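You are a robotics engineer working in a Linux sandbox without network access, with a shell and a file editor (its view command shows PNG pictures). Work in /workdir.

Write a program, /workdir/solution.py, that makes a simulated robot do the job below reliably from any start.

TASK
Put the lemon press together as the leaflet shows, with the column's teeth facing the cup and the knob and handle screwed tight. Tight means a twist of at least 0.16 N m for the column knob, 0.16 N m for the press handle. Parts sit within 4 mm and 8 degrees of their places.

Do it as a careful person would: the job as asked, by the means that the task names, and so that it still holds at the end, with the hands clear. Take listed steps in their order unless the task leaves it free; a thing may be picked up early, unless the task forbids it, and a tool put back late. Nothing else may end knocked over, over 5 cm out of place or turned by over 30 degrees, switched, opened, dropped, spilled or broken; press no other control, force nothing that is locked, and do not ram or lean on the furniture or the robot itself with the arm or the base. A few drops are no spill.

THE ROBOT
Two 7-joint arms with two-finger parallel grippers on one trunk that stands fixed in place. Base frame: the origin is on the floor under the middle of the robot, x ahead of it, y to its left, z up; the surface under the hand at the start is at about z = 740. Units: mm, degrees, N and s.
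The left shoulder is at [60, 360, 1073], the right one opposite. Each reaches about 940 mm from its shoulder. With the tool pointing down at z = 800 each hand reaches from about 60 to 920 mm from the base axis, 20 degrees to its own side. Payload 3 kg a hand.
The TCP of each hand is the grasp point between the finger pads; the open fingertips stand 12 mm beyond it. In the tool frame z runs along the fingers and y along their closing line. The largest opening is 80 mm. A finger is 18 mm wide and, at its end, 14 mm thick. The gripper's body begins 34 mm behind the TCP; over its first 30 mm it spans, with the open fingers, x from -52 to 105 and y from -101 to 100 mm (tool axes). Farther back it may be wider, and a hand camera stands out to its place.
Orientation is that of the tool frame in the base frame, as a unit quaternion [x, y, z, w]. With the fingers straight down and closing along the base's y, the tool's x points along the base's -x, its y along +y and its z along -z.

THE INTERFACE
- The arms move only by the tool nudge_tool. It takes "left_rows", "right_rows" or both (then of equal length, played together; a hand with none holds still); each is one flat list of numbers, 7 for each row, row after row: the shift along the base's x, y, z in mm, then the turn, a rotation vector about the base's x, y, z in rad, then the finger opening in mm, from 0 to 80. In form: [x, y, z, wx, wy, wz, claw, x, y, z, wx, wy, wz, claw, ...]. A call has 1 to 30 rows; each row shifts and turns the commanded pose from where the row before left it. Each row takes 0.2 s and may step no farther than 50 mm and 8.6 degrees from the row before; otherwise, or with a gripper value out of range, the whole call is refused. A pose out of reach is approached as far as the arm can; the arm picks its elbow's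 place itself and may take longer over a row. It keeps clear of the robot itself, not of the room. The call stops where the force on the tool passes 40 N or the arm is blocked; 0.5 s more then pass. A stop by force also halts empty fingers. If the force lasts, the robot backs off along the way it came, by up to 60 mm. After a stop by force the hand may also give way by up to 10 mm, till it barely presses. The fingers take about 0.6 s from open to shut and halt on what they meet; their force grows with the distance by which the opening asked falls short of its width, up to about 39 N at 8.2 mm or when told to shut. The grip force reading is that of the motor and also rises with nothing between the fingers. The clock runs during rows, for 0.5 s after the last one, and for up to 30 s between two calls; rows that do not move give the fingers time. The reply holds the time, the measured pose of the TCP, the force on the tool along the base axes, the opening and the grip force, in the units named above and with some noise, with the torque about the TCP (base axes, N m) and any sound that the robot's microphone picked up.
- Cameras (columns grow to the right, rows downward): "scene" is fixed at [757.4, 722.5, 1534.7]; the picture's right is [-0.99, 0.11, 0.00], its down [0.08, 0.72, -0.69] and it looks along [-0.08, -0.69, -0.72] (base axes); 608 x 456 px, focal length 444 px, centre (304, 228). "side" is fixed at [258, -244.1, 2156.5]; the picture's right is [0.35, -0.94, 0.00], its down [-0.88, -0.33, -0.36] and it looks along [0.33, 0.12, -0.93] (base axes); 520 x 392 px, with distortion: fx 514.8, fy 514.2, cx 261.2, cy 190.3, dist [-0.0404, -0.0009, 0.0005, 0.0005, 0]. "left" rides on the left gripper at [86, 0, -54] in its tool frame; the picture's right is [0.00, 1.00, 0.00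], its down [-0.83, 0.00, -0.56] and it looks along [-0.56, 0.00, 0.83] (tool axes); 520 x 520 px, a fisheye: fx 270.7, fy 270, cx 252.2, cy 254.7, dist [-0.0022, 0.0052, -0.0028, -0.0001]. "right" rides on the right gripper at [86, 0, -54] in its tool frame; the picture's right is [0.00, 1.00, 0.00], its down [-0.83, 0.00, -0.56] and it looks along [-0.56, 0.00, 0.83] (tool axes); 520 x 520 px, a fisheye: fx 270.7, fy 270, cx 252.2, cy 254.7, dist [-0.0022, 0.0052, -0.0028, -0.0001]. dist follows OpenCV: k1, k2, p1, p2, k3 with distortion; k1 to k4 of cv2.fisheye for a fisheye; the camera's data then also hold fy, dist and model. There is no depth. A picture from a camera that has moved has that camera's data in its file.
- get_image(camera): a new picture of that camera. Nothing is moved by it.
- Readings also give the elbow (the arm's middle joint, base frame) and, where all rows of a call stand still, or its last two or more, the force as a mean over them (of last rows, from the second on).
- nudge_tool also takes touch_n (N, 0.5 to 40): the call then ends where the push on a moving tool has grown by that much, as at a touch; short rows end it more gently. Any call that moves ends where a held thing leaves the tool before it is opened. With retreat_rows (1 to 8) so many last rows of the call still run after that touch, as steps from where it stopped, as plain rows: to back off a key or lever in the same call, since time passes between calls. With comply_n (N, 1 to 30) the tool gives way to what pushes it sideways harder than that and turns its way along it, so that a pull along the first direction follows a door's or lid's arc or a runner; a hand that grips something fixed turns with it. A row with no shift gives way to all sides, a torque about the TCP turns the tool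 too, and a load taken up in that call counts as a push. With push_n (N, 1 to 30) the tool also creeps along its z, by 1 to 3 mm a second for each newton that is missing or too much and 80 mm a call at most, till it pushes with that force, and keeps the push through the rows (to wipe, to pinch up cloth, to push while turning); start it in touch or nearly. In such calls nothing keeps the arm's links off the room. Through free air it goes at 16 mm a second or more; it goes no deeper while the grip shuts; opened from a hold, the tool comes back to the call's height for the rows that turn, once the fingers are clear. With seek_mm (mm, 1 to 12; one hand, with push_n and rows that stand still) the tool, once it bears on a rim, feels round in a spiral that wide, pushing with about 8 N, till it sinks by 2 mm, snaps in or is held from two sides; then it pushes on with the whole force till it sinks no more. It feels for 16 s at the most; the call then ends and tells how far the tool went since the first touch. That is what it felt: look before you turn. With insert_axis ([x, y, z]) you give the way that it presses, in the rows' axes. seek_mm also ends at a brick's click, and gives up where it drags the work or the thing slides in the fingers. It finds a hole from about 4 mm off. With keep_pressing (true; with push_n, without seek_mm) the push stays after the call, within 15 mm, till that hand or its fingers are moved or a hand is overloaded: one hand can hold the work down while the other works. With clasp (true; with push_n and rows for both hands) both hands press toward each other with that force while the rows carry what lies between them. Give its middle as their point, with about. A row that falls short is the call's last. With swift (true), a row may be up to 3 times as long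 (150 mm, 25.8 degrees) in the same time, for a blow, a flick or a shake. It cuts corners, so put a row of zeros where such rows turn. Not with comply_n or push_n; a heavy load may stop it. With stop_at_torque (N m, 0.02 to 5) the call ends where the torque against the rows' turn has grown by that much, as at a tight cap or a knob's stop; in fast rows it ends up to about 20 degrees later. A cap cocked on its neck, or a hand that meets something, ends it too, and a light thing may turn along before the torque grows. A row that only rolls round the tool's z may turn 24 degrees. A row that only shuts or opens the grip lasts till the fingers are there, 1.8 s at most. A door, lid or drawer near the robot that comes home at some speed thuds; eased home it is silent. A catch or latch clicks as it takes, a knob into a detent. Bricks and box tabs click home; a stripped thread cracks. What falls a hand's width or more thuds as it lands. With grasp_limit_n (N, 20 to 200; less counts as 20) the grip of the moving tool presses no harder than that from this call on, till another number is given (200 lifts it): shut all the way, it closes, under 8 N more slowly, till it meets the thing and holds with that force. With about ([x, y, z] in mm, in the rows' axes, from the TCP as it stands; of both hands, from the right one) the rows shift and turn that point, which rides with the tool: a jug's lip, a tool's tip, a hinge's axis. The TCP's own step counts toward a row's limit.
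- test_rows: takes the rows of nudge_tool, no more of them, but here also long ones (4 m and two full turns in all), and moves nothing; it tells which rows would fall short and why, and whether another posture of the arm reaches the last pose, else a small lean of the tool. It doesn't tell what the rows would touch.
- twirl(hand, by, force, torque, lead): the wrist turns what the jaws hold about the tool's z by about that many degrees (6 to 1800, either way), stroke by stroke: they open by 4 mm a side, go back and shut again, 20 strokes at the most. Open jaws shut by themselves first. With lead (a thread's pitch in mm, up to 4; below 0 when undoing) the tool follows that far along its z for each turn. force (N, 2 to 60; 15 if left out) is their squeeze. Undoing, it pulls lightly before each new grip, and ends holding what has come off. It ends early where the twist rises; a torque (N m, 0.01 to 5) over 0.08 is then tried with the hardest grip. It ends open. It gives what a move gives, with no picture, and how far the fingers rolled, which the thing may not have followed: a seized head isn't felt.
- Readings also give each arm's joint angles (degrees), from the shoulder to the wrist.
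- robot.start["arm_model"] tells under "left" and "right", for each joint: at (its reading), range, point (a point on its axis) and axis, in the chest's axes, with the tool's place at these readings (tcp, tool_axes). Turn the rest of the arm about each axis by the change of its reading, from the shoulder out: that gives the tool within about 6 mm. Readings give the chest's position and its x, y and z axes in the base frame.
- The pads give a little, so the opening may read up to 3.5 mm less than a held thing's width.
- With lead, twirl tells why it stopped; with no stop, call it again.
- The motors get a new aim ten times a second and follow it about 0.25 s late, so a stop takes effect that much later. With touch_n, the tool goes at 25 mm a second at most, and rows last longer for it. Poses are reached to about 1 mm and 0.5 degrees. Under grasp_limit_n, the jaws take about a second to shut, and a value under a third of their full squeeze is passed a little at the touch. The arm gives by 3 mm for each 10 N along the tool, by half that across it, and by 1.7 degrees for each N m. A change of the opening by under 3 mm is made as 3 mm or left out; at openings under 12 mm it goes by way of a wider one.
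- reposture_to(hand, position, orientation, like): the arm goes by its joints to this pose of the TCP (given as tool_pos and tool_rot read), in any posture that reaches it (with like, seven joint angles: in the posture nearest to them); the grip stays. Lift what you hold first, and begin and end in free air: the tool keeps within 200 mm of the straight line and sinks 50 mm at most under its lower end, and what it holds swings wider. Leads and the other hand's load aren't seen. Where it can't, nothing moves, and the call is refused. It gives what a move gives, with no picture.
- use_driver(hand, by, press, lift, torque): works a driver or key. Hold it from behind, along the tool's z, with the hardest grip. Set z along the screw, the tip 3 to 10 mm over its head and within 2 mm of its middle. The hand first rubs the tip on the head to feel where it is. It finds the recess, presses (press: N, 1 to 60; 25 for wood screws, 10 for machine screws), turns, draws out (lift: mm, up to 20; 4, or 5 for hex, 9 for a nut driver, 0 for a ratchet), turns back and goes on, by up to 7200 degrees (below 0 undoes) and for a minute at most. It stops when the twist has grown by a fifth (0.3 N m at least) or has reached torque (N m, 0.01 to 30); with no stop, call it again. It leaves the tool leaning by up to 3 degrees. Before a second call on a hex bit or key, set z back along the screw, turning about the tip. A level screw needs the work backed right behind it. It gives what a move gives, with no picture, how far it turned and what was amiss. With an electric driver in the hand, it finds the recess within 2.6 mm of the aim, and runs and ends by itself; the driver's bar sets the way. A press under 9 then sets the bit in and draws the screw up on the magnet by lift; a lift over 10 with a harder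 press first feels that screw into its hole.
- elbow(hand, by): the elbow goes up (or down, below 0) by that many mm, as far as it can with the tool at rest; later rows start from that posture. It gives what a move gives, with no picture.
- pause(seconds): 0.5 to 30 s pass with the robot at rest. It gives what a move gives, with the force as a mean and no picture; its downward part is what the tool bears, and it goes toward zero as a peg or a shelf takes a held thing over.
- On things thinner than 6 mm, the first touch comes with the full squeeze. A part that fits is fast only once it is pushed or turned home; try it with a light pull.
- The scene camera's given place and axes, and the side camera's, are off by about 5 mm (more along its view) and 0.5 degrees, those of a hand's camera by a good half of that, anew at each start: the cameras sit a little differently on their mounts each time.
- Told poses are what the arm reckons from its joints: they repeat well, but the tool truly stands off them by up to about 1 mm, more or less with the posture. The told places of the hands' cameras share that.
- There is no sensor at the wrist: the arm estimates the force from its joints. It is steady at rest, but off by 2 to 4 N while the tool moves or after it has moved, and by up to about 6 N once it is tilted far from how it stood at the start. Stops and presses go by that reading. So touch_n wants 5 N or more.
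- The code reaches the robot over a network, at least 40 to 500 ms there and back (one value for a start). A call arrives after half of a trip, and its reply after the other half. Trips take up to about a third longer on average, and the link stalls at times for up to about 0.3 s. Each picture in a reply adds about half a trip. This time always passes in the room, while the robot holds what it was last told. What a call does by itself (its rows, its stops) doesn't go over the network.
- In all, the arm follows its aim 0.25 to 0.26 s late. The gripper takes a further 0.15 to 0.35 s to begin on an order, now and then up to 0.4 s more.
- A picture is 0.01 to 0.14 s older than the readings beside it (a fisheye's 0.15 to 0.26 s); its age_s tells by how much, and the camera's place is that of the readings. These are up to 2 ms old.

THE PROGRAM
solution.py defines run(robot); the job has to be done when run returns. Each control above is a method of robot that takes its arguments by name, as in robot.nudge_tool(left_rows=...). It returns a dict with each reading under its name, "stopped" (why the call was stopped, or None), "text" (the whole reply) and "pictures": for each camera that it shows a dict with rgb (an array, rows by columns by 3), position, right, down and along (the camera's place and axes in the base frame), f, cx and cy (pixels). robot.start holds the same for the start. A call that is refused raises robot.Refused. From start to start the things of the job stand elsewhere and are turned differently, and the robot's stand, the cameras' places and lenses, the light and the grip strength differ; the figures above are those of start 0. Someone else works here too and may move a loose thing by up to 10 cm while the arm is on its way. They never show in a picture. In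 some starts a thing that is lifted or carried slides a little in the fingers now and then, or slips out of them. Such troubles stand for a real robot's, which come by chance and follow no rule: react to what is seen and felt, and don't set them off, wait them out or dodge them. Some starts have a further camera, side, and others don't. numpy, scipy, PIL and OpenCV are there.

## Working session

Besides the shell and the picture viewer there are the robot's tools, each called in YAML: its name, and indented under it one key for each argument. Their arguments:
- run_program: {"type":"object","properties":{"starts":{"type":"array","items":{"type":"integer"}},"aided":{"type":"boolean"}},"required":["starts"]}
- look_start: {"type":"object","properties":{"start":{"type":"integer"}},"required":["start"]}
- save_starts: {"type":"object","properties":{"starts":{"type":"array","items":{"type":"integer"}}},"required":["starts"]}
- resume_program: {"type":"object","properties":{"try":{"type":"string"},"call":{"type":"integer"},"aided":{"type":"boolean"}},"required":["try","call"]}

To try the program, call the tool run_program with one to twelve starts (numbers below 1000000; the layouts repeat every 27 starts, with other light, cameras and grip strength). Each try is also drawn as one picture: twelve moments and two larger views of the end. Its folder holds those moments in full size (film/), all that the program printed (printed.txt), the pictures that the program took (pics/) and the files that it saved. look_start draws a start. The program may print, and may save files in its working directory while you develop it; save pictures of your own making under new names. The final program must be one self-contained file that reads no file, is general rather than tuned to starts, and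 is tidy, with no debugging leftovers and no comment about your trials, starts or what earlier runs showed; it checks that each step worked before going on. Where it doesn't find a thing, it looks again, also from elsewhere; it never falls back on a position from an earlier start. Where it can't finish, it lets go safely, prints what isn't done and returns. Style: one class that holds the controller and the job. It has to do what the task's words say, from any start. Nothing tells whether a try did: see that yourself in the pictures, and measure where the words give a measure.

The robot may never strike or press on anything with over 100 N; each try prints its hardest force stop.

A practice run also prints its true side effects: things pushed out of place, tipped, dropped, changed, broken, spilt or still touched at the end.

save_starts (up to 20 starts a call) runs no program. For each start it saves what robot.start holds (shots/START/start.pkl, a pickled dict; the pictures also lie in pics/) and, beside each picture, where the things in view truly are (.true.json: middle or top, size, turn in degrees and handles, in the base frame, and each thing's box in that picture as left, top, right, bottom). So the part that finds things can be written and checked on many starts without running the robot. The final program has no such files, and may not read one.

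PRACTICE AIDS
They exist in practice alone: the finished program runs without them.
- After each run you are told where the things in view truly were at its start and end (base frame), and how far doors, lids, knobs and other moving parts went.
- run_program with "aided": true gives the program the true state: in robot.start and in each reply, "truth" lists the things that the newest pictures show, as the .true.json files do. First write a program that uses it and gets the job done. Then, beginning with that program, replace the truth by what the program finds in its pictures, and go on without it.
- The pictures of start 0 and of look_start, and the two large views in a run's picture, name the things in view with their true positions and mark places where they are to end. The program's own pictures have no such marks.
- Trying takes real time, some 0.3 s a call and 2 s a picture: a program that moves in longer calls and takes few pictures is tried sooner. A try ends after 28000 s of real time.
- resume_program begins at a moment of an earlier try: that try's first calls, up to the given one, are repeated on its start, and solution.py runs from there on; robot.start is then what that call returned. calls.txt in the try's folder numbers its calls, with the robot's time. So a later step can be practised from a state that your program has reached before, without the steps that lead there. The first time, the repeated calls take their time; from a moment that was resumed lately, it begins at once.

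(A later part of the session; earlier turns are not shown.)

```bash
cd /workdir; cat src/10_geometry* src/20_shapes* src/25_consts*
```

```text
"""Assembles the lemon press with two arms, guided by the hand cameras and by touch."""
import contextlib
import itertools
import math
from collections import Counter
from types import SimpleNamespace as Record

import cv2
import numpy as np
from scipy.spatial import ConvexHull
from scipy.spatial.transform import Rotation

HANDS = ("left", "right")
TABLE = 740.0
DOWN = np.diag([-1.0, 1.0, -1.0, 1.0])


# ---------------------------------------------------------------- poses (4 x 4 matrices, mm)

def frame(position=(0, 0, 0), turn=(0, 0, 0)):
    """The pose with this position and this rotation vector (degrees)."""
    pose = np.eye(4)
    pose[:3, :3] = Rotation.from_rotvec(np.array(turn, float), degrees=True).as_matrix()
    pose[:3, 3] = position
    return pose


def standing(x, y, z, yaw=0.0):
    return frame((x, y, z), (0, 0, yaw))


def shifted(pose, x=0.0, y=0.0, z=0.0):
    return frame((x, y, z)) @ pose


def inverse(pose):
    return np.linalg.inv(pose)


def apply(poses, points):
    return points @ np.swapaxes(poses[..., :3, :3], -1, -2) + poses[..., None, :3, 3]


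def turn_of(matrix):
    return Rotation.from_matrix(matrix[:3, :3]).as_rotvec(degrees=True)


def yaw_of(pose):
    return math.degrees(math.atan2(pose[1, 0] - pose[0, 1], pose[0, 0] + pose[1, 1]))


def tilt_of(pose):
    return math.degrees(math.acos(np.clip(pose[2, 2], -1, 1)))


def lean_of(tools):
    """How many degrees the fingers are from pointing straight down."""
    return np.degrees(np.arccos(np.clip(-tools[..., 2, 2], -1, 1)))


def wrapped(angle, period=360.0):
    return (angle + period / 2) % period - period / 2


def length(vectors):
    return np.linalg.norm(vectors, axis=-1)


def dot(a, b):
    return np.sum(a * b, -1)


def ramp(values, low, high):
    return np.clip((values - low) / (high - low), 0, 1)


def unit(vectors):
    return vectors / (length(vectors)[..., None] + 1e-9)


# ---------------------------------------------------------------- shapes

ORANGE, DARK, STEEL, WOOD, PAPER, BARE = range(6)


def loft(tone, outlines):
    """The closed surface through a loop of outlines: its triangles, and its edges with both normals."""
    a = np.array(outlines, float)
    b, d = np.roll(a, -1, 1), np.roll(a, -1, 0)
    c = np.roll(b, -1, 0)
    normal = unit(np.cross(c - a, d - b))
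    faces = np.stack([a, b, c, a, c, d], 2).reshape(-1, 3, 3)
    edges = np.stack([a, b, np.roll(normal, 1, 0), normal, a, d, np.roll(normal, 1, 1), normal], 2).reshape(-1, 4, 3)
    faces = faces[length(np.cross(faces[:, 1] - faces[:, 0], faces[:, 2] - faces[:, 0])) > 1e-3]
    edges = edges[(length(edges[:, 1] - edges[:, 0]) > 1e-3) & (np.sum(edges[:, 2] * edges[:, 3], 1) < 0.9999)]
    return Record(faces=faces, edges=edges, face_tones=np.full(len(faces), tone), edge_tones=np.full(len(edges), tone))


def turned(tone, profile, at=(0, 0), sides=32):
    """A solid of revolution; the profile lists (radius, height), going up on the outside."""
    angle = np.arange(sides) * 2 * np.pi / sides
    circle = np.c_[np.cos(angle), np.sin(angle)]
    return loft(tone, [np.c_[at + r * circle, np.full(sides, z)] for r, z in profile])


def squared(tone, profile, at=(0, 0), longer=0.0, corners=None):
    """As turned, with outlines that are rectangles: (half width in x, height), longer in y."""
    angle = np.radians(np.arange(4)[:, None] * 90 + (np.linspace(0, 90, 6) if corners else 45))
    signs = np.array([[1, 1], [-1, 1], [-1, -1], [1, -1]])[:, None]
    arcs = np.stack([np.cos(angle), np.sin(angle)], -1)
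    outlines = []
    for half, z in profile:
        radii = np.minimum(np.broadcast_to(corners or 0.0, 4), half)[:, None, None]
        points = (signs * ([half, half + longer * (half > 0)] - radii) + radii * arcs).reshape(-1, 2)
        outlines.append(np.c_[at + points, np.full(len(points), z)])
    return loft(tone, outlines)


def prism(tone, outline, bottom, top):
    """An upright prism on a convex outline that runs anticlockwise."""
    outline = np.array(outline, float)
    middle = outline * 0 + outline.mean(0)
    levels = (middle, bottom), (outline, bottom), (outline, top), (middle, top)
    return loft(tone, [np.c_[points, np.full(len(points), z)] for points, z in levels])


def box(tone, x0, x1, y0, y1, z0, z1):
    return prism(tone, [(x0, y0), (x1, y0), (x1, y1), (x0, y1)], z0, z1)


def placed(shape, pose):
    faces, edges = apply(pose, shape.faces), shape.edges @ pose[:3, :3].T
    edges[:, :2] += pose[:3, 3]
    return Record(**{**vars(shape), "faces": faces if np.linalg.det(pose) > 0 else faces[:, ::-1], "edges": edges})


def joined(*shapes):
    return Record(**{key: np.concatenate([vars(shape)[key] for shape in shapes]) for key in vars(shapes[0])})


def wire(*paths):
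    """A shape that is nothing but lines through these points."""
    ends = np.concatenate([np.stack([path[:-1], path[1:]], 1) for path in paths])
    edges = np.concatenate([ends, np.broadcast_to([[1, 0, 0], [-1, 0, 0]], ends.shape)], 1)
    return Record(faces=np.zeros((0, 3, 3)), edges=edges, face_tones=np.zeros(0, int), edge_tones=np.full(len(edges), PAPER))


def cloud(shape, pitch):
    """Points all over a shape, about a pitch apart, and their tones."""
    a, b, c = shape.faces.transpose(1, 0, 2)
    areas = length(np.cross(b - a, c - a))
    random = np.random.default_rng(0)
    index = random.choice(len(areas), int(3 * areas.sum() / pitch ** 2), p=areas / areas.sum())
    points = np.einsum("ni,nij->nj", random.dirichlet([1, 1, 1], len(index)), shape.faces[index])
    _, kept = np.unique(np.floor(points / pitch), axis=0, return_index=True)
    return points[kept], shape.face_tones[index][kept]


def both_fingers(finger, gap):
    one = placed(finger, frame((0, gap / 2, 0)))
    return joined(one, placed(one, np.diag([1.0, -1.0, 1.0, 1.0])))


def sleeve(half, bottom, top):
    return squared(ORANGE, [(half, bottom), (half, top - 1), (half - 1, top), (10.6, top), (9.4, top - 1), (9.4, bottom)],
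                   corners=1.2)


def rod(tone, radius, bottom, top, at=(0, 0), sides=24):
    return turned(tone, [(0, bottom), (radius, bottom), (radius, top), (0, top)], at, sides)


# Each part of the press stands on z = 0, turned as it is in the finished press: the cup to -y, the handle to +x.
SHAPES = dict(
    foot=joined(
        squared(ORANGE, [(0, 0), (59.5, 0), (59.5, 10), (57.5, 12), (0, 12)], (0, -45), 25, (18.8, 18.8, 42.6, 42.6)),
        sleeve(19.8, 12, 72),
        turned(ORANGE, [(32.8, 12), (32.8, 15.5), (28.4, 15.5), (28.4, 12)], (0, -70))),
    cup=turned(STEEL, [(0, 0), (26.8, 0), (27.6, 52), (27.4, 52), (26.4, 2), (0, 2)]),
    column=joined(box(STEEL, -8.8, 8.8, -8.8, 8.8, 0, 190), box(DARK, -13.8, 13.8, -13.8, 13.8, 76.5, 83),
                  rod(STEEL, 3.7, 189, 202, sides=16)),
    arm=joined(sleeve(17.8, 0, 26), box(ORANGE, -11.8, 11.8, -28, -16, 0, 11.2),
               turned(ORANGE, [(46, 0), (46, 11.7), (35.9, 11.7), (35.9, 0)], (0, -70))),
    funnel=joined(
        turned(STEEL, [(0, 0), (13.8, 0), (13.8, 3.3), (35, 23), (35, 35.2), (41, 35.2), (41, 48.8), (40.4, 48.8),
                       (40.4, 38), (33.4, 38), (33.4, 23), (10, 4), (0, 4)]),
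        box(DARK, 40, 63.7, -6.8, 6.8, 38.4, 48)),
    strainer=turned(STEEL, [(0, 0), (37.2, 0), (37.2, 2), (19.4, 2), (19.9, 12), (17.3, 21), (10, 29), (0, 36)]),
    spring=turned(DARK, [(17.6, 1.5), (17.6, 33.7), (14.8, 33.7), (14.8, 1.5)]),
    head=joined(
        sleeve(18.6, 0, 33.8),
        squared(ORANGE, [(0, 23.8), (8.8, 23.8), (8.8, 34.3), (7.3, 35.8), (0, 35.8)], (0, -49.7), 23, 2),
        turned(STEEL, [(0, 0), (34.3, 0), (32.7, 9), (27.5, 18), (18.4, 25), (0, 28)], (0, -70)),
        placed(rod(ORANGE, 15, 17, 52.1), frame((0, 0, 16.8), (0, 90, 0))),
        rod(STEEL, 10, 28, 35, (41, 0), 16), rod(STEEL, 3.6, 34, 47, (41, 0), 16)),
    knob=turned(DARK, [(0, 0), (14.9, 0), (14.9, 15.8), (10.5, 20), (0, 20)]),
    handle=joined(
        turned(STEEL, [(0, 0), (9.5, 0), (9.5, 13.9), (4.9, 20.6), (4.9, 65), (0, 65)], sides=24),
        turned(DARK, [(0, 62.6), (9.1, 62.6), (12.8, 66.8), (12.8, 111.2), (9.6, 115), (0, 115)])),
    block=box(WOOD, -75, 75, -40, 40, 0, 36),
    leaflet=placed(prism(PAPER, [(-94.4, 0), (96, 0), (80.7, 264.6)], -215, 215), frame(turn=[120 / math.sqrt(3)] * 3)))
LIDDED = dict(cup=rod(STEEL, 27.6, 0, 52), spring=rod(DARK, 17.6, 0, 34))
CLOUDS = {name: cloud(shape, 3)[0] for name, shape in SHAPES.items()}
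IN_BLOCK = dict(column=standing(-35, 0, 6, 90), handle=standing(40, 0, 36))

# The hand, in the tool frame.
FINGER = joined(box(DARK, -9, 9, 0, 14.5, -10, 12), box(PAPER, -10.5, 10.5, 8, 21, -20, -8),
                box(PAPER, -10.5, 10.5, 14, 27, -36, -18))
PALM = box(PAPER, -21, 21, -102, 102, -60, -34)
HAND = joined(PALM, box(PAPER, -32, 32, -104, 104, -115, -60), box(PAPER, -53, -20, -16, 16, -90, -34),
              box(DARK, 70, 106, -15, 15, -82, -40), box(DARK, 25, 80, -15, 15, -100, -55),
              box(PAPER, -45, 45, -88, 88, -200, -110))
FINGER_LINES = wire(
    [(8.68, 1.5, 8.95), (8.68, 14.4, 8.95), (8.68, 14.4, -5.5)], [(8.68, 9.39, 8.95), (8.68, 9.39, -6)],
    [(7, 7.99, -6.58), (-8.09, 7.99, -6.58), (-8.09, 1, -6.58)], [(9.75, 8.84, -9), (9.75, 17.15, -22)],
    [(9.75, 15.78, -8), (9.75, 25.52, -23), (9.75, 25.5, -33)], [(-9.75, 9.04, -8), (-9.75, 13.78, -17)])
CAMERA_MOUNT = np.array([[0, -0.827, -0.5622, 86.5], [1, 0, 0, 0], [0, -0.5622, 0.827, -54.6], [0, 0, 0, 1]])
IMAGE_CIRCLE = 290
CREASE = math.cos(math.radians(50))
CLEAR_EDGE = 0.18
ORANGENESS = 0.25
TOOTH_PITCH = 6.0
```

```bash
cd /workdir; cat src/30_vision* src/40_search*
```

```text
# ---------------------------------------------------------------- fitting a shape to pictures

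def to_pixels(view, points):
    """Where points of the base frame appear in a fisheye view."""
    local = (points - view.eye[:3, 3]) @ view.eye[:3, :3]
    off_axis = np.hypot(local[..., 0], local[..., 1]) + 1e-9
    angle = np.arctan2(off_axis, local[..., 2])
    scale = angle * np.polyval([*view.dist[::-1], 1], angle ** 2) / off_axis
    return local[..., :2] * scale[..., None] * view.focal + view.centre


def in_picture(view, pixels, margin=4):
    inside = np.all((pixels > margin) & (pixels < np.array(view.rgb.shape[1::-1]) - 1 - margin), -1)
    return inside & (length(pixels - view.centre) < IMAGE_CIRCLE - margin)


def sample(image, pixels):
    pixels = pixels.astype(np.float32)
    return cv2.remap(image, pixels[..., 0], pixels[..., 1], cv2.INTER_LINEAR, borderMode=cv2.BORDER_REPLICATE)


def hidden(eye, points, faces):
    """Which points lie behind any of the triangles."""
    rays = (points - eye).astype(np.float32)
    a, b, c = (faces - eye).astype(np.float32).transpose(1, 0, 2)
    volume = np.sum(a * np.cross(c, b), 1)
    a, b, c, volume = (array[volume > 0] for array in (a, b, c, volume))
    u, v, w = (rays @ np.cross(p, q).T for p, q in ((b, a), (c, b), (a, c)))
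    return np.any((u >= 0) & (v >= 0) & (w >= 0) & (u + v + w > volume), 1)


def visible_edges(shape, view, blockers):
    """Evenly spread points on the outline and the creases of a placed shape, with their normals in the picture."""
    eye = view.eye[:3, 3]
    start, end, first, second = shape.edges.transpose(1, 0, 2)
    facing = [np.sum(normal * (eye - start), 1) > 0 for normal in (first, second)]
    outline = facing[0] != facing[1]
    chosen = np.flatnonzero(outline | (facing[0] & (np.sum(first * second, 1) < CREASE)))
    run = np.r_[0, np.cumsum(length(to_pixels(view, end[chosen]) - to_pixels(view, start[chosen])))]
    spacing = max(3.0, run[-1] / 500)
    marks = np.arange(spacing / 2, run[-1], spacing)
    slot = np.searchsorted(run, marks) - 1
    index, share = chosen[slot], (marks - run[slot]) / np.diff(run)[slot]
    points = start[index] + share[:, None] * (end - start)[index]
    outward = unit(first + second)[index]
    pixels = to_pixels(view, points)
    seen = in_picture(view, pixels)
    seen[seen] = ~hidden(eye, (points + 0.4 * outward)[seen], np.concatenate([shape.faces, *blockers]))
    along = unit(to_pixels(view, points + 0.1 * unit(end - start)[index]) - pixels)
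    normals = np.c_[-along[:, 1], along[:, 0]]
    normals *= np.where(np.sum(normals * (to_pixels(view, points + 0.1 * outward) - pixels), 1) < 0, -1, 1)[:, None]
    tones = np.where(outline[index], shape.edge_tones[index], -1)
    return Record(points=points[seen], pixels=pixels[seen], normals=normals[seen], tones=tones[seen],
                  index=index[seen], share=share[seen], whole=len(points))


def orangeness(colour):
    return (colour[..., 0] - colour[..., 1]) / (colour[..., 0] + 20)


def edge_strength(view, edges, reach):
    """How much the picture looks like the wanted edge, in half pixels across each edge point."""
    steps = np.arange(-2 * reach - 2, 2 * reach + 3) / 2
    across = edges.pixels[:, None] + steps[:, None] * edges.normals[:, None]
    along = (edges.normals @ [[0, 1], [-1, 0]])[:, None]
    colour = sum(sample(view.rgb, across + side * along) for side in (-1.2, 0, 1.2)) / 3
    rise = (colour[:, 4:] - colour[:, :-4]) + (colour[:, 3:-1] - colour[:, 1:-3])
    strength = length(rise) / (colour.mean((1, 2))[:, None] + 25)
    dark, orange = edges.tones == DARK, edges.tones == ORANGE
    strength[dark] *= np.where(rise[dark].sum(-1) > 0, 1, 0.3)
    strength[orange] *= np.where(orangeness(colour[orange, :-4]) > ORANGENESS, 1, 0.3)
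    return strength


def saturated(strength):
    return strength ** 2 / (strength ** 2 + CLEAR_EDGE ** 2)


def nearest_edge(strength):
    """For each row, the offset (pixels) of the best peak near the middle, and how clear it is."""
    before, peak, after = strength[:, :-2], strength[:, 1:-1], strength[:, 2:]
    offsets = (np.arange(peak.shape[1]) - peak.shape[1] // 2) / 2
    merit = ((peak >= before) & (peak > after)) * np.sqrt(peak) * np.exp(-(offsets / 2.5) ** 2)
    best = np.arange(len(peak)), merit.argmax(1)
    finer = (before - after)[best] / np.minimum((before - 2 * peak + after)[best], -1e-6) / 4
    found = merit[best] > 0
    return (offsets[best[1]] + finer) * found, saturated(peak[best]) * found


def edge_slopes(view, edges, axes):
    """Pixels that each edge point moves across itself for a mm or a degree along or about the axes."""
    arms = edges.points - axes[:3, 3]
    motions = [np.broadcast_to(axis, arms.shape) for axis in axes[:3, :3].T]
    motions += [np.radians(np.cross(axis, arms)) for axis in axes[:3, :3].T]
    moved = to_pixels(view, edges.points + 0.05 * np.array(motions))
    return np.sum((moved - edges.pixels) * edges.normals, -1).T / 0.05


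def search_step(slopes, strength, reach):
    """The step, in spreads of the prior, that lays most edge points on edges; tried on a lattice."""
    _, sizes, directions = np.linalg.svd(slopes / math.sqrt(len(slopes)), full_matrices=False)
    spans = np.minimum(2.5 * sizes, reach)
    pitch = 0.8
    while np.prod(2 * (spans // pitch) + 1) > 6000:
        pitch *= 1.1
    ticks = [np.arange(-(span // pitch), span // pitch + 1) * pitch / (size + 1e-9) for span, size in zip(spans, sizes)]
    steps = np.array(list(itertools.product(*ticks))) @ directions
    merit = np.sqrt(saturated(strength)).astype(np.float32)
    merit = cv2.GaussianBlur(merit, (0, 1), pitch) - cv2.GaussianBlur(merit, (0, 1), 8 + 2 * pitch)
    merit[:, [0, -1]] = 0
    some = np.arange(0, len(slopes), 1 + len(slopes) // 500)
    slots = np.clip(np.rint(2 * (steps @ slopes[some].T + reach)), 0, 4 * reach).astype(np.int32)
    return steps[np.argmax(merit[some, slots].mean(1) - 0.004 * np.sum(steps ** 2, 1))]


def fit(sights, axes, spread, reach):
    """Finds the motion that lays a shape's edges on those of the pictures.

    Each sight is a view, the shape as it is expected, and the triangles that may hide it. The spread tells
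    how far the shape may be off: mm along the axes and degrees about them. Edges are sought within reach pixels.
    """
    spread, state = np.array(spread, float), np.zeros(6)
    result = Record(motion=np.eye(4), match=0.0, seen=0.0)
    for span in [reach] * (reach > 4) + [max(4, reach // 2)] * (reach > 12) + [4] * 4:
        slopes, strength, whole = [], [], 0
        for view, shape, blockers in sights:
            edges = visible_edges(placed(shape, result.motion), view, blockers)
            whole += edges.whole
            if len(edges.points):
                slopes.append(edge_slopes(view, edges, axes) * spread)
                strength.append(edge_strength(view, edges, span))
        if sum(map(len, slopes)) < 15:
            return Record(motion=np.eye(4), match=0.0, seen=0.0)
        slopes, strength = np.concatenate(slopes), np.concatenate(strength)
        if span > 4:
            state = state + search_step(slopes, strength, span)
        else:
            offsets, clearness = nearest_edge(strength)
            step = np.zeros(6)
            for scale in (1.5, 1.0, 0.7, 0.6):
                agree = clearness / (1 + ((offsets - slopes @ step) / scale) ** 2) ** 2
                weighted = slopes.T * agree / 1.2 ** 2
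                step = np.linalg.solve(weighted @ slopes + np.eye(6), weighted @ offsets - state)
            state = state + step
            result.match = np.mean(np.sqrt(clearness) * np.exp(-(offsets - slopes @ step) ** 2 / 1.5))
            result.seen = len(slopes) / whole
        result.motion = axes @ frame(*(state * spread).reshape(2, 3)) @ inverse(axes)
    return result



def stripes(view, side, blockers):
    """How strongly one side of the column shows teeth (the side to -y of this pose); NaN if the view cannot tell."""
    heights = np.arange(108, 168, 0.5)
    points = apply(side, np.c_[0 * heights, 0 * heights - 9.5, heights])
    pixels = to_pixels(view, points)
    seen = in_picture(view, pixels) & ~hidden(view.eye[:3, 3], points, np.concatenate(blockers))
    facing = dot(unit(view.eye[:3, 3] - points[0]), -side[:3, 1])
    if not seen.all() or facing < 0.35 or length(pixels[-1] - pixels[0]) < 44:
        return np.nan
    light = np.log(sample(view.rgb, pixels[None])[0].mean(-1) + 20)
    window = np.hanning(len(light))
    return 2 * abs(np.mean((light - light @ window / window.sum()) * window * np.exp(2j * np.pi * heights / TOOTH_PITCH)))

# ---------------------------------------------------------------- searching the table by colour

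CELL, LAYER, LAYERS = 4.0, 8.0, 26
GRID = np.stack(np.meshgrid(np.arange(500, 1120, CELL), np.arange(-660, 700, CELL), indexing="ij"), -1)


def grid_at(height):
    return np.dstack([GRID, np.full(GRID.shape[:2], TABLE + height)])


def tone_map(view):
    """How much each pixel looks like each tone, judged against the table's own colour; last, whether it counts."""
    own = np.zeros(view.rgb.shape[:2], np.uint8)
    outline = to_pixels(view, apply(view.tool, cloud(joined(PALM, both_fingers(FINGER, view.gap)), 3)[0]))
    columns, rows = outline[in_picture(view, outline, 0)].astype(int).T
    own[rows, columns] = 1
    free = 1.0 - cv2.dilate(own, np.ones((13, 13)))
    logs = np.log(cv2.blur(view.rgb, (2, 2)) + 4)
    table = to_pixels(view, grid_at(0)[15:95, 50:-50])
    counts = in_picture(view, table) & (sample(free, table) > 0.5)
    red, green, blue = (logs - np.median(sample(logs, table)[counts], 0)).transpose(2, 0, 1)
    light = (red + green + blue) / 3
    orange, grey = ramp(red - green, 0.12, 0.3), ramp(blue - red, 0.15, 0.4)
    bare = (1 - orange) * (1 - grey) * ramp(light, -0.75, -0.45)
    tones = [orange, grey * ramp(light, 0.0, -0.35), grey * ramp(light, -0.7, -0.1), bare * ramp(light, 0.05, 0.3),
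             grey * ramp(light, -0.1, 0.3), bare, np.ones_like(bare)]
    return (np.dstack(tones) * free[..., None]).astype(np.float32)


def tone_volume(views):
    """For each tone, layer and cell over the table, how well the views agree that it has this tone."""
    maps = [tone_map(view) for view in views]
    layers = []
    for layer in range(LAYERS):
        seen = []
        for view, tones in zip(views, maps):
            pixels = to_pixels(view, grid_at(layer * LAYER))
            nearness = ramp(length(GRID - view.eye[:2, 3]), 750, 250) * in_picture(view, pixels)
            seen.append((sample(tones, pixels) * nearness[..., None]).astype(np.float32))
        total = sum(seen)
        agreed = total[..., :-1] / (total[..., -1:] + 0.1)
        agreed[..., BARE] = np.sqrt(agreed[..., BARE])
        layers.append(agreed)
    return np.ascontiguousarray(np.transpose(layers, (3, 0, 1, 2)))


def table_top(volume):
    """The cells of the grid that lie on the table."""
    bare = cv2.erode((volume[BARE, 0] > 0.85).astype(np.uint8), np.ones((3, 3)))
    outlines = cv2.findContours(bare, cv2.RETR_EXTERNAL, cv2.CHAIN_APPROX_SIMPLE)[0]
    corners = cv2.boxPoints(cv2.minAreaRect(max(outlines, key=cv2.contourArea)))
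    return cv2.fillConvexPoly(bare * 0, np.rint(corners).astype(np.int32), 1) > 0


def top_view(shape):
    """What a shape shows from above: for each tone some points, with bare table round about."""
    points, tones = cloud(shape, 2)
    order = np.argsort(-points[:, 2])
    cells, first = np.unique(np.rint(points[order, :2] / 3).astype(int), axis=0, return_index=True)
    points, tones = points[order[first]], tones[order[first]]
    corner = cells.min(0) - 6
    covered = np.zeros(np.ptp(cells, axis=0) + 13, np.uint8)
    covered[tuple((cells - corner).T)] = 1
    distance = cv2.distanceTransform(1 - covered, cv2.DIST_L2, 3)
    rim = (np.argwhere((distance > 1.5) & (distance < 3.5)) + corner) * 3.0
    groups = {tone: points[(tones == tone) & (points[:, 2] < (LAYERS - 1) * LAYER)] for tone in set(tones)}
    groups[BARE] = np.c_[rim, np.zeros(len(rim))]
    random = np.random.default_rng(0)
    return {tone: random.permutation(group)[:90] for tone, group in groups.items() if len(group) > 8}


def likely_places(volume, shape, yaws, free, count):
    """The poses on the free part of the table at which the colours suit the shape best."""
    groups = top_view(shape)
    margin = int(max(length(group[:, :2]).max() for group in groups.values()) / CELL) + 2
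    padded = {tone: np.pad(volume[tone] * (free | (tone == BARE)), [(0, 0)] + [(margin, margin)] * 2) for tone in groups}
    rows, columns = free.shape
    scores = np.ones((len(yaws), rows, columns), np.float32)
    for score, yaw in zip(scores, yaws):
        for tone, group in groups.items():
            cells = np.rint(apply(standing(0, 0, 0, yaw), group) / [CELL, CELL, LAYER]).astype(int) + [margin, margin, 0]
            score *= sum(padded[tone][k, i:i + rows, j:j + columns] for i, j, k in cells) / len(cells)
    places = []
    for _ in range(count):
        turn, i, j = np.unravel_index(scores.argmax(), scores.shape)
        places.append(standing(*GRID[i, j], TABLE, yaws[turn]))
        scores[abs(wrapped(yaws - yaws[turn])) < 45, max(i - 5, 0):i + 6, max(j - 5, 0):j + 6] = 0
    return places


def nearest(views, pose):
    """The four views that see a place on the table best."""
    return sorted(views, key=lambda view: length(view.eye[:3, 3] + 150 * view.eye[:3, 2] - pose[:3, 3]))[:4]
```

```bash
cd /workdir; cat src/50_plan*
```

```text
# ---------------------------------------------------------------- reach and room

SHOULDERS = dict(left=np.array([60, 360, 1073]), right=np.array([60, -360, 1073]))
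SIDE = dict(left=1, right=-1)
UPPER_ARM, FOREARM = 327, 393
MARGINS = ((20, 12, 0.7), (12, 6, 2.0), (4, -2, np.inf))      # sideways, upward, and the cost of coming nearer
HAND_POINTS = cloud(HAND, 14)[0]
HAND_CORNERS = np.array([(106, 0, -40), (106, 0, -82), (-53, 0, -34), (0, 102, -34), (0, -102, -34)])
FINGERTIPS = np.array([(x, y, 12) for x in (-9, 9) for y in (-30, 30)])
BOWL = cloud(turned(PAPER, [(0, -60), (34, -50), (53, -28), (60, 0), (0, 0)], sides=12), 22)[0]


def posture(hand, tools):
    """The arm with its elbow up: the wrist's centre, its span from the shoulder, its bend, and its roll off centre."""
    axis = tools[..., :3, 2]
    flange = tools[..., :3, 3] - 207 * axis
    back = SHOULDERS[hand] - flange
    back = unit(back - axis * dot(back, axis)[..., None])
    wrist = flange + 88 * back
    span, line = length(SHOULDERS[hand] - wrist), unit(SHOULDERS[hand] - wrist)
    cosine = np.minimum((span ** 2 + FOREARM ** 2 - UPPER_ARM ** 2) / (2 * span * FOREARM), 1)[..., None]
    forearm = cosine * line + np.sqrt(1 - cosine ** 2) * unit([0, 0, 1] - line * line[..., 2:])
    bend = np.degrees(np.arctan2(dot(forearm, back), -dot(forearm, axis)))
    roll = np.degrees(np.arctan2(dot(back, tools[..., :3, 1]), dot(back, tools[..., :3, 0])))
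    return Record(wrist=wrist, span=span, forearm=forearm, inward=SIDE[hand] * np.cross(back, axis), bend=bend,
                  roll=wrapped(roll + 45 * SIDE[hand]))


def strain(hand, tools):
    """A cost that grows as the arm nears the end of its reach, of its wrist's bend or of its roll."""
    arm = posture(hand, tools)
    shares = np.array([ramp(arm.span, 665, 718), ramp(arm.bend, 20, -12), ramp(abs(arm.roll), 100, 152)])
    return np.where(shares.max(0) < 1, np.tensordot([3, 2, 2], shares ** 2, 1), np.inf)


def lowest(poses, points):
    return (poses[..., 2, :3] @ points.T).min(-1) + poses[..., 2, 3]


def reach_cost(hand, tools, rise):
    """The cost of coming down to these poses from a little higher up."""
    cost = (strain(hand, tools) + strain(hand, shifted(tools, z=rise))) * 0.7 + lean_of(tools) / 40
    return np.where(lowest(tools, HAND_CORNERS) > TABLE + 2, cost, np.inf)


def forearm_points(hand, tools):
    """The underside of the wrist and the forearm, with the elbow up. They bulge towards the robot's middle."""
    arm = posture(hand, tools)
    return np.concatenate([(arm.wrist + along * arm.forearm + aside * arm.inward)[..., None, :] + BOWL
                           for along, aside in ((0, 0), (0, 72), (80, 70), (160, 45), (240, 0))], -2)


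def body_points(hand, tools, gap):
    """Points on the fingers, on the hand and on the forearm."""
    return apply(tools, cloud(both_fingers(FINGER, gap), 6)[0]), apply(tools, HAND_POINTS), forearm_points(hand, tools)


def cells_of(points):
    cells = np.clip(np.rint((points[..., :2] - GRID[0, 0]) / CELL).astype(int), 0, np.array(GRID.shape[:2]) - 1)
    return cells[..., 0], cells[..., 1]


def height_map(poses):
    heights = np.zeros(GRID.shape[:2], np.float32)
    for name, pose in poses.items():
        points = apply(pose, CLOUDS[name])
        np.maximum.at(heights, cells_of(points), points[:, 2].astype(np.float32))
    return heights


def widened(heights, margin):
    return cv2.dilate(heights, cv2.getStructuringElement(cv2.MORPH_ELLIPSE, (2 * round(margin / CELL) + 1,) * 2))


def crowding(groups, heights):
    """A cost for each pose that grows as its groups of points come near the things of a height map."""
    cost = 0.0
    limits = [np.maximum(widened(heights, sideways) + upward, TABLE + 1) for sideways, upward, _ in MARGINS]
    for points in groups:
        cells = cells_of(points)
        for limit, (*_, price) in zip(limits, MARGINS):
            cost = cost + np.where(np.any(points[..., 2] < limit[cells], -1), price, 0)
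    return cost


def room_about(points, taken):
    """For each group of points, how far it keeps from the cells that are taken."""
    return cv2.distanceTransform((~taken).astype(np.uint8), cv2.DIST_L2, 5)[cells_of(points)].min(-1) * CELL


def lattice(xs, ys, yaws):
    return np.array([standing(x, y, TABLE, yaw) for x in xs for y in ys for yaw in yaws])


def between(hand, start, goal, step, turn_step=7.0):
    """Evenly spaced poses from start to goal, turning the way round that the wrist allows."""
    roll = posture(hand, goal).roll - posture(hand, start).roll
    yaw = roll + wrapped(yaw_of(goal @ inverse(start)) - roll)
    rest = turn_of(inverse(frame(turn=(0, 0, yaw)) @ start) @ goal)
    shift = (goal - start)[:3, 3]
    count = max(1, math.ceil(length(shift) / step), math.ceil((abs(yaw) + length(rest)) / turn_step))
    shares = np.linspace(0, 1, count + 1)
    way = np.array([frame(turn=(0, 0, share * yaw)) @ start @ frame(turn=share * rest) for share in shares])
    way[:, :3, 3] = start[:3, 3] + shares[:, None] * shift
    return way


def rows_along(way, gap):
    steps = [[*(b - a)[:3, 3], *np.radians(turn_of(b @ inverse(a))), gap] for a, b in zip(way, way[1:])]
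    return [float(number) for step in steps for number in step]


# ---------------------------------------------------------------- the parts, in the leaflet's order

def grasps(point, yaws, steepest):
    """Tool poses in a part's frame: at this point, with these yaws, leaning about the fingers' closing line."""
    return np.array([standing(*point, yaw) @ DOWN @ frame(turn=(0, lean, 0))
                     for yaw in yaws for lean in range(-steepest, steepest + 1, 12)])


def part(width, holds, base=None, seat=(0, 0, 0), entry=0, slack=3, is_round=False, let_go=0):
    """How a part is handled.

    It is gripped across its width and lowered onto its base. The seat is its place in the foot's frame. Entry and
    let_go are heights over the seat: where it meets its base, and where the hand is done lowering it, within slack.
    """
    return Record(width=width, opening=min(80, width + 22), holds=holds, base=base, seat=frame(seat), entry=entry,
                  slack=slack, is_round=is_round, let_go=let_go)


ANY_YAW, SQUARE, ALONG, ACROSS = range(0, 360, 15), range(0, 360, 90), (0, 180), (90, 270)
ON_THE_RING = np.concatenate([standing(0, -70, 0, angle) @ grasps((41, 0, 14), ACROSS, 24) for angle in range(-210, 31, 15)])
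PARTS = dict(
    foot=part(39.6, grasps((0, 0, 55), SQUARE, 36)),
    cup=part(54.5, grasps((0, 0, 40), ANY_YAW, 72), "foot", (0, -70, 12), 4, 2, True),
    column=part(17.8, grasps((0, 0, 176), SQUARE, 72), "foot", (0, 0, 12), 60),
    arm=part(10, ON_THE_RING, "column", (0, 0, 95), 119, 5),
    funnel=part(13.6, grasps((54, 0, 46), ALONG, 48), "arm", (0, -70, 72), 35, 5),
    strainer=part(36, grasps((0, 0, 24), ANY_YAW, 48), "funnel", (0, -70, 110), 12, 5, True),
    spring=part(35, grasps((0, 0, 33), ANY_YAW, 72), "column", (0, 0, 122), 92, 8, True, 19),
    head=part(17.8, grasps((0, -30, 37), ACROSS, 48), "column", (0, 0, 157), 57, 6),
    knob=part(29.5, grasps((0, 0, 16), ANY_YAW, 72), "column", (0, 0, 202), 12, 2, True, 8),
    handle=part(25.2, grasps((0, 0, 100), ANY_YAW, 72), "head", (41, 0, 192), 12, 2.5, True, 7))
STEPS = list(PARTS)
SCREWED = ("knob", "handle")
SELF_RIGHTING = ("cup", "spring", "knob")                       # squat enough to stand up when let go aslant
DETOUR = {**dict.fromkeys(PARTS, 12.0), "column": 25.0}         # the cost of setting a part down on the way
HARD, TOO_HARD = 7.0, 13.0                                      # costs of a grasp
FOOTPRINT = cloud(box(ORANGE, -60, 60, -130, 40, 0, 1), 14)[0]
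JOLTED = dict(                                                  # how a part may lie off its seat after a jolt
    funnel=[standing(0, 0, 0, yaw) for yaw in (-40, -27, -14, 14, 27, 40)],
    strainer=[standing(0, 0, 24.5, yaw) @ frame(turn=(0, tilt, 0)) @ frame((0, 0, -18))
              for tilt in (15, 26, 37) for yaw in range(0, 360, 30)])


def spins(name, pitch):
    """The turns about its own axis that leave a part as it is."""
    return np.array([standing(0, 0, 0, yaw) for yaw in range(0, 360 if PARTS[name].is_round else 1, pitch)])


def grounded(name, pose):
    """A part that is turned like this pose, on z = 0 and with its middle over the origin."""
    points = apply(pose, CLOUDS[name])
    return shifted(pose, *-points[:, :2].mean(0), -points[:, 2].min())


def rests(name):
    """The ways in which a part that has fallen over may lie: on each side of its hull that is under its middle."""
    middle = CLOUDS[name].mean(0)
    planes = ConvexHull(SHAPES[name].faces.reshape(-1, 3)).equations
    downs, heights = planes[:, :3], -planes @ [*middle, 1]
    overhang = ((middle + downs * heights[:, None]) @ downs.T + planes[:, 3]).max(1)
    found = [np.array([0, 0, -1.0])]
    for down in downs[[index for index in np.argsort(heights) if overhang[index] < 0.3]]:
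        down = np.array([length(down[:2]), 0, down[2]]) if PARTS[name].is_round else down
        if max(dot(down, other) for other in found) < 0.9:
            found.append(down)
    turns = [Rotation.align_vectors([[0, 0, -1]], [down])[0] for down in found[1:]]
    return [grounded(name, frame(turn=turn.as_rotvec(degrees=True))) for turn in turns]


def stances(name, pose):
    """The ways in which a part may be set down: upright and, if it lies, also aslant or as it is."""
    tilt = tilt_of(pose)
    if tilt < 45:
        return np.eye(4)[None]
    lying = standing(0, 0, 0, -math.degrees(math.atan2(pose[1, 2], pose[0, 2]))) @ pose
    tilts = (tilt, 28) if name in SELF_RIGHTING else (tilt,)
    return np.array([np.eye(4)] + [grounded(name, frame(turn=(0, left - tilt, 0)) @ lying) for left in tilts])


def seat_of(name, poses):
    """Where a part belongs, going by the pose of its base."""
    spec = PARTS[name]
    return poses[spec.base] @ inverse(PARTS[spec.base].seat) @ spec.seat


def without(poses, *names):
    return {name: pose for name, pose in poses.items() if name not in names}


def at_turn_of(name, poses, site):
    """The things as they will stand when a part's turn has come."""
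    return {**poses, **{earlier: site @ PARTS[earlier].seat for earlier in STEPS[:STEPS.index(name)]}}


def cheapest(plans, at_most):
    return min([at_most] + [plan.cost for plan in plans[:1]])
```

```bash
cd /workdir; sed -n 1,350p src/60_job.py
```

```text
# ---------------------------------------------------------------- the controller and the job

SEARCH_ORDER = ("leaflet", "foot", "block", "arm", "head", "strainer", "funnel", "cup", "column", "handle", "spring",
                "knob")
STATIONS = dict(left=((560, 290, 80), (640, 470, 20), (790, 280, 50), (660, 90, 80)),        # x, y and finger gap
                right=((560, -250, 80), (640, -360, 20), (770, -260, 50), (660, -60, 80)))
GOOD_MATCH, POOR_MATCH = 0.45, 0.35
ON_TABLE = (2, 0.3, 0.01, 2)                                    # the doubt about a thing that has been found
PROBES = ((0, 0), (0, 0), (1.5, 0), (-1.5, 0), (0, 1.5), (0, -1.5))
PITCH, TIGHT = 1.25, 0.16
MOST_TRIES = 9


class LemonPressJob:
    """Moves one part at a time, as the state of the table calls for.

    An InterruptedError tells that a move went wrong: everything is then looked at anew. A RuntimeError ends the job.
    """

    def __init__(self, robot):
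        self.robot = robot
        self.readings = dict(robot.start)
        self.gaps = dict.fromkeys(HANDS, 80.0)
        self.mounts = {}                                        # each hand's camera in its tool frame
        self.table = np.ones(GRID.shape[:2], bool)
        self.poses = {}                                         # the things that are found and not held
        self.fitted = {}                                        # the parts on the foot, in its frame
        self.riders = dict(foot=self.fitted, block=dict(IN_BLOCK))
        self.tightened = set()
        self.site = None                                        # where the foot is to stand
        self.held = None
        self.tries = Counter()                                  # how often a hand has gone for each part
        self.doubted = set()                                    # the things that once seemed to have been moved

    # ------------------------------------------------------------ moving

    def call(self, control, **arguments):
        """Uses one of the robot's controls. Returns why it was stopped, or None."""
        reply = getattr(self.robot, control)(**arguments)
        self.readings.update(reply)
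        if self.held and reply["stopped"]:
            self.readings.update(self.robot.pause(seconds=1))
        if self.held and self.readings[self.held.hand + "_finger_gap"] < 2.5:
            name, self.held = self.held.name, None
            raise InterruptedError(f"the {name} slipped out of the fingers")
        return reply["stopped"]

    def tool(self, hand):
        turn = Rotation.from_quat(self.readings[hand + "_tool_rot"]).as_rotvec(degrees=True)
        return frame(self.readings[hand + "_tool_pos"], turn)

    def miss(self, hand, goal):
        """How far the tool is from a goal: the larger of the mm and the degrees."""
        error = inverse(goal) @ self.tool(hand)
        return max(length(error[:3, 3]), length(turn_of(error)))

    def follow(self, hand, way, **options):
        """Goes through these poses, a row for each, and rests for a row. Returns why the arm was stopped, or None."""
        way = [*way, way[-1]]
        for first in range(0, len(way) - 1, 30):
            rows = rows_along(way[first:first + 31], self.gaps[hand])
            stopped = self.call("nudge_tool", **{hand + "_rows": rows}, **options)
            if stopped:
                return stopped
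        return None

    def move(self, hand, goal, step=40.0, turn_step=7.0, **options):
        return self.follow(hand, between(hand, self.tool(hand), goal, step, turn_step), **options)

    def settle(self, hand, goal, tries=3):
        for _ in range(tries):
            if self.miss(hand, goal) < 0.6 or self.move(hand, goal, 10):
                break

    def set_gap(self, hand, gap):
        self.gaps[hand] = min(gap, 80.0)
        self.call("nudge_tool", **{hand + "_rows": [0.0] * 6 + [self.gaps[hand]]})

    def obstacles(self, poses):
        """The height map of these things, with a wall beyond the table's ends and back."""
        within = widened(np.logical_or.accumulate(self.table[::-1])[::-1].astype(np.uint8), 32)
        return np.maximum(height_map(poses), np.where(within, 0, TABLE + 200)).astype(np.float32)

    def clear_levels(self, hand, poses):
        """The height to which each of these tool poses must rise for the arm, with what it holds, to be clear."""
        groups, floor = list(body_points(hand, poses, self.gaps[hand])), TABLE + 45
        if self.held:
            groups.append(apply(poses @ self.held.pose, CLOUDS[self.held.name][::3]))
            floor = TABLE if self.held.name == "foot" else floor
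        limit = np.maximum(widened(self.obstacles(self.poses), 20), floor) + 14
        lacking = np.max([(limit[cells_of(points)] - points[..., 2]).max(-1) for points in groups], 0)
        return poses[:, 2, 3] + np.maximum(lacking, 0)

    def route(self, hand, goal, step):
        """The way from above the tool to above the goal, over whatever is between. A load is kept low."""
        way = between(hand, self.tool(hand), goal, step)
        if self.held:
            way[1:-1, 2, 3] = way[:, 2, 3].min()
        rows = np.arange(len(way))
        way[:, 2, 3] = (self.clear_levels(hand, way) - 1.3 * step * abs(rows - rows[:, None])).max(1)
        return way

    def travel(self, hand, goal, stay_up=False):
        """Goes up, across and down to the goal. Returns whether it got there."""
        heavy = self.held and self.held.name == "foot"          # its sway alone may stop the arm
        step = 12 if heavy else 20 if self.held else 30
        for _ in range(4 if heavy else 1):
            way = self.route(hand, goal, step)
            end = way[-1] if stay_up else goal
            stopped = self.miss(hand, way[0]) > 2 and self.move(hand, way[0], step)
            stopped = stopped or self.miss(hand, way[-1]) > 2 and self.follow(hand, way)
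            if not stopped and self.miss(hand, way[-1]) < 9 and self.miss(hand, end) > 2:
                stopped = self.move(hand, end, step)
            if not stopped:
                break
        return self.miss(hand, end) < 9

    def go(self, hand, goal, stay_up=False):
        if not self.travel(hand, goal, stay_up):
            raise InterruptedError(f"the {hand} hand was held up on its way")

    def park(self, hand):
        rest = standing(420, 370 * SIDE[hand] + 30, TABLE + 350) @ DOWN
        if self.miss(hand, rest) > 10:
            level = max(TABLE + 290, height_map(without(self.poses, "leaflet")).max() + 60)
            self.move(hand, shifted(self.tool(hand), z=max(0, level - self.tool(hand)[2, 3])))
            self.call("reposture_to", hand=hand, position=rest[:3, 3].tolist(), orientation=[0, 1, 0, 0],
                      like=list(self.robot.start[hand + "_joint angles"]))

    def reaches(self, hand, poses):
        """Whether the robot reckons that the tool gets through these poses, in this order."""
        poses = [self.tool(hand), *poses]
        way = [poses[0]] + [pose for a, b in zip(poses, poses[1:]) for pose in between(hand, a, b, 200, 45)[1:]]
        return "fall short" not in self.robot.test_rows(**{hand + "_rows": rows_along(way[:31], 80)})["text"]

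    # ------------------------------------------------------------ seeing

    def look(self, hand):
        self.call("get_image", camera=hand)
        picture, tool = self.readings["pictures"][hand], self.tool(hand)
        return Record(rgb=picture["rgb"].astype(np.float32), hand=hand, tool=tool, dist=list(picture["dist"]),
                      gap=self.readings[hand + "_finger_gap"], eye=tool @ self.mounts.get(hand, CAMERA_MOUNT),
                      focal=np.array([picture["f"], picture["fy"]]), centre=np.array([picture["cx"], picture["cy"]]))

    def look_about(self, hand, pose):
        """Views from either side of a pose, as low as is safe."""
        sides = [pose @ frame((0, side, 0)) for side in (-50, 50)]
        return [self.look(hand) for side in sides if self.travel(hand, side, stay_up=True)]

    def look_round_press(self, hand):
        """Slanting views of the press from three sides."""
        middle = (self.poses["foot"] @ frame((0, -45, 115)))[:3, 3]
        facing = math.degrees(math.atan2(*(middle - SHOULDERS[hand])[1::-1]))
        poses = np.array([standing(*middle, facing + yaw) @ frame((-105, 0, 80)) @ DOWN for yaw in (-70, 0, 70)])
        self.gaps[hand] = 80.0
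        poses[:, 2, 3] = self.clear_levels(hand, poses)
        return [self.look(hand) for pose in poses if self.travel(hand, pose)]

    def calibrate(self, hand, views):
        """Finds how the camera sits on its mount, from where it sees its own fingers."""
        sights = [(Record(**{**vars(view), "eye": CAMERA_MOUNT}), both_fingers(FINGER_LINES, view.gap), [])
                  for view in views]
        result = fit(sights, CAMERA_MOUNT, (1.9, 1.9, 4.5, 0.2, 0.2, 0.2), 20)
        if result.match >= GOOD_MATCH:
            self.mounts[hand] = inverse(result.motion) @ CAMERA_MOUNT
            for view in views:
                view.eye = view.tool @ self.mounts[hand]

    def blockers(self, view, name):
        """The triangles that may hide a thing in a view: the hand, what it holds, and the other things."""
        faces = [apply(view.tool, joined(PALM, both_fingers(FINGER, view.gap)).faces)]
        if self.held and self.held.name != name:
            faces.append(apply(view.tool @ self.held.pose, SHAPES[self.held.name].faces))
        return faces + [apply(pose, SHAPES[other].faces) for other, pose in self.poses.items() if other != name]

    def with_riders(self, name):
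        riders = self.riders.get(name, {})
        return joined(SHAPES[name], *(placed(SHAPES[rider], pose) for rider, pose in riders.items()))

    def free_things(self):
        return [name for name in SEARCH_ORDER if all(name not in riders for riders in self.riders.values())]

    def put(self, name, pose):
        self.poses[name] = pose
        for base, riders in self.riders.items():
            if name == base:
                self.poses.update({rider: pose @ relative for rider, relative in riders.items()})
            elif name in riders:
                riders[name] = inverse(self.poses[base]) @ pose

    def forget(self, name):
        """Drops what is known of the place of a thing, and of what it carries. The press stays as it is."""
        self.riders["block"].pop(name, None)
        if name not in self.fitted:
            self.poses = without(self.poses, name, *self.riders.get(name, ()))

    def measure(self, name, pose, views, spread, reach, shape=None):
        """Fits a thing's shape to views. The spread is the doubt sideways, upward, in tilt and in yaw."""
        sideways, upward, tilt, yaw = spread
        axes = pose
        if tilt_of(pose) > 15:
            axes, upward, tilt = frame(apply(pose, CLOUDS[name]).mean(0)), max(upward, 1), max(tilt, 2)
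        elif name in PARTS and PARTS[name].is_round:
            yaw = 0.01
        sights = [(view, placed(shape or SHAPES[name], pose), self.blockers(view, name)) for view in views]
        result = fit(sights, axes, (sideways, sideways, upward, tilt, tilt, yaw), reach)
        result.pose = result.motion @ pose
        return result

    def locate(self, name, views, spread, reach=12):
        """Corrects the pose of a thing, if the views show it about where it was thought to be. Returns the match."""
        result = self.measure(name, self.poses[name], views, spread, reach)
        if result.match >= GOOD_MATCH:
            self.put(name, result.pose)
            if name == "column" and name not in self.fitted:
                self.find_teeth(views)
        return result.match

    def find_teeth(self, views):
        """Turns the column's pose to the side that shows teeth, or else away from those that are seen to be smooth."""
        sides = [self.poses["column"] @ standing(0, 0, 0, yaw) for yaw in SQUARE]
        seen = np.fmax.reduce([[stripes(view, side, self.blockers(view, "column")) for side in sides] for view in views])
        self.put("column", sides[np.argmax(np.where(np.isnan(seen), 0.02, seen))])

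    def locate_held(self, views):
        """Corrects the pose of the held part in the hand, in which it may have slid down or swung."""
        held = self.held
        sights = [(Record(**{**vars(view), "eye": self.mounts[held.hand]}),
                   [apply(inverse(view.tool), faces) for faces in self.blockers(view, held.name)]) for view in views]

        def attempt(pose, sights, spread, reach, bonus):
            shape = placed(SHAPES[held.name], pose)
            result = fit([(view, shape, blockers) for view, blockers in sights], np.eye(4), spread, reach)
            return Record(pose=result.motion @ pose, match=result.match, merit=result.match + bonus)

        results = [attempt(held.pose, sights, (0.8, 0.5, 0.8, 0.6, 1.5, 0.8), 8, 0.05),
                   attempt(held.pose, sights, (3, 1, 4, 1, 6, 1.5), 30, 0)]
        if max(result.match for result in results) < held.match - 0.1:
            for slide, swing in itertools.product((0, 8, 16, 24), (-18, 0, 18)):
                pose = frame(-slide * views[-1].tool[2, :3], (0, swing, 0)) @ held.pose
                results.append(attempt(pose, sights[-1:], (3, 1, 3, 1, 6, 1.5), 24, -0.05))
        best = max(results, key=lambda result: result.merit)
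        if best.match >= POOR_MATCH:
            held.pose, held.match = best.pose, best.match

    def watch(self, view):
        """Checks that a view shows the things nearby where they were."""
        for name in self.free_things():
            if name not in self.doubted and length(self.poses[name][:2, 3] - view.tool[:2, 3]) < 260:
                result = self.measure(name, self.poses[name], [view], ON_TABLE, 6)
                if result.seen > 0.5 and result.match < POOR_MATCH:
                    self.doubted.add(name)
                    raise InterruptedError(f"the {name} is not where it was")

    def find_in_block(self, name, views):
        """The best fit of a part in the drying block, which looks the same from both sides."""
        places = [self.poses["block"] @ standing(0, 0, 0, yaw) @ IN_BLOCK[name] for yaw in ALONG]
        results = [self.measure(name, place, nearest(views, place), (2, 1, 1.5, 3), 12) for place in places]
        return max(results, key=lambda result: result.match)

    def find_on_press(self, name, views):
        """The best fit of a part at its seat, or as a jolt may have left it."""
        seat = seat_of(name, self.poses)
        seated = self.measure(name, seat, views, (1.5, 2.5, 2, 2), 16)
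        jolted = [self.measure(name, seat @ jolt, views, (2, 1.5, 4, 5), 8) for jolt in JOLTED.get(name, ())]
        return max([seated, *jolted], key=lambda result: result.match + 0.03 * (result is seated))

    def search(self, name, volume, views):
        """Looks for a thing all over the table, by colour and then by its edges, and in the block and on the press."""
        shape = self.with_riders(name)
        handled = name in STEPS[1:] and self.tries[name]
        free = (widened(height_map(self.poses), 4) == 0) & (widened(self.table.astype(np.uint8), 32 * bool(handled)) > 0)
        results = [self.find_in_block(name, views)] if name in IN_BLOCK and "block" in self.poses else []
        for rest in [np.eye(4)] + (rests(name) if handled else []):
            yaws = np.arange(0, 360, 8.0)
            if name == "leaflet":
                free, yaws = free | True, np.arange(-135, -44, 3.0)
            elif name in PARTS and PARTS[name].is_round and abs(rest[2, 2]) > 0.99:
                yaws = yaws[:1]
            for place in likely_places(volume, placed(LIDDED.get(name, shape), rest), yaws, free, 6):
                near = nearest(views, place)
                pose = self.measure(name, place @ rest, near, (8, 0.1, 0.01, 7), 20, shape).pose
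                results.append(self.measure(name, pose, near, ON_TABLE, 6, shape))
        if handled and self.base_is_ready(name):
            results.append(self.find_on_press(name, nearest(views, self.poses["foot"])))
        best = max(results, key=lambda result: result.match + 0.03 * (tilt_of(result.pose) < 15))
        if best.match >= GOOD_MATCH:
            self.put(name, best.pose)
            self.locate(name, nearest(views, best.pose), ON_TABLE, 4)

    def survey(self):
        """Looks over the table with both hands, from new places each round, till everything is found."""
        for shift in ((0, 0), (-50, 40), (10, -45)):
            views = []
            for hand, other in (HANDS, HANDS[::-1]):
                self.park(other)
                for x, y, gap in STATIONS[hand]:
                    self.gaps[hand] = gap
                    self.travel(hand, shifted(standing(x, y, TABLE + 300), *shift) @ DOWN, stay_up=True)
                    views.append(self.look(hand))
                if hand not in self.mounts:
                    self.calibrate(hand, [view for view in views if view.hand == hand])
            volume = tone_volume(views)
            self.table = table_top(volume)
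            if self.fitted and "foot" in self.poses:
                views += self.look_round_press(hand)
            self.park(hand)
            for name in self.free_things():
                if name in self.poses and self.locate(name, nearest(views, self.poses[name]), ON_TABLE, 6) < GOOD_MATCH:
                    self.forget(name)
            for name in self.free_things():
                if name not in self.poses:
                    self.search(name, volume, views)
            missing = [name for name in SHAPES if name not in self.poses]
            missing += [f"fingers of the {hand} hand" for hand in HANDS if hand not in self.mounts]
            if not missing:
                self.take_stock(nearest(views, self.poses["foot"]))
                return
        raise RuntimeError("the cameras did not find the " + " and the ".join(missing))

    # ------------------------------------------------------------ the state of the press

    def loose_parts(self):
        return [name for name in STEPS[1:] if name not in self.fitted]

    def base_is_ready(self, name):
        return "foot" in self.poses and PARTS[name].base in ("foot", *self.fitted)

    def in_place(self, name, above=0):
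        """Whether a part sits in its place, or up to so much higher."""
        if not self.base_is_ready(name):
            return False
        error = inverse(seat_of(name, self.poses)) @ self.poses[name]
        angle = tilt_of(error) if PARTS[name].is_round else length(turn_of(error))
        return length(error[:3, 3] - [0, 0, np.clip(error[2, 3], 0, above)]) < 4 and angle < 7

    def take_stock(self, views):
        """Counts the parts that are in place as fitted, after a new look at those that a jolt may have shifted."""
        for name in JOLTED:
            result = name in self.fitted and self.find_on_press(name, views)
            if result and result.match >= GOOD_MATCH:
                del self.fitted[name]
                self.put(name, result.pose)
        for name in self.loose_parts():
            if self.in_place(name) and (name not in SCREWED or name in self.tightened):
                self.fitted[name] = inverse(self.poses["foot"]) @ self.poses[name]

    # ------------------------------------------------------------ planning
```

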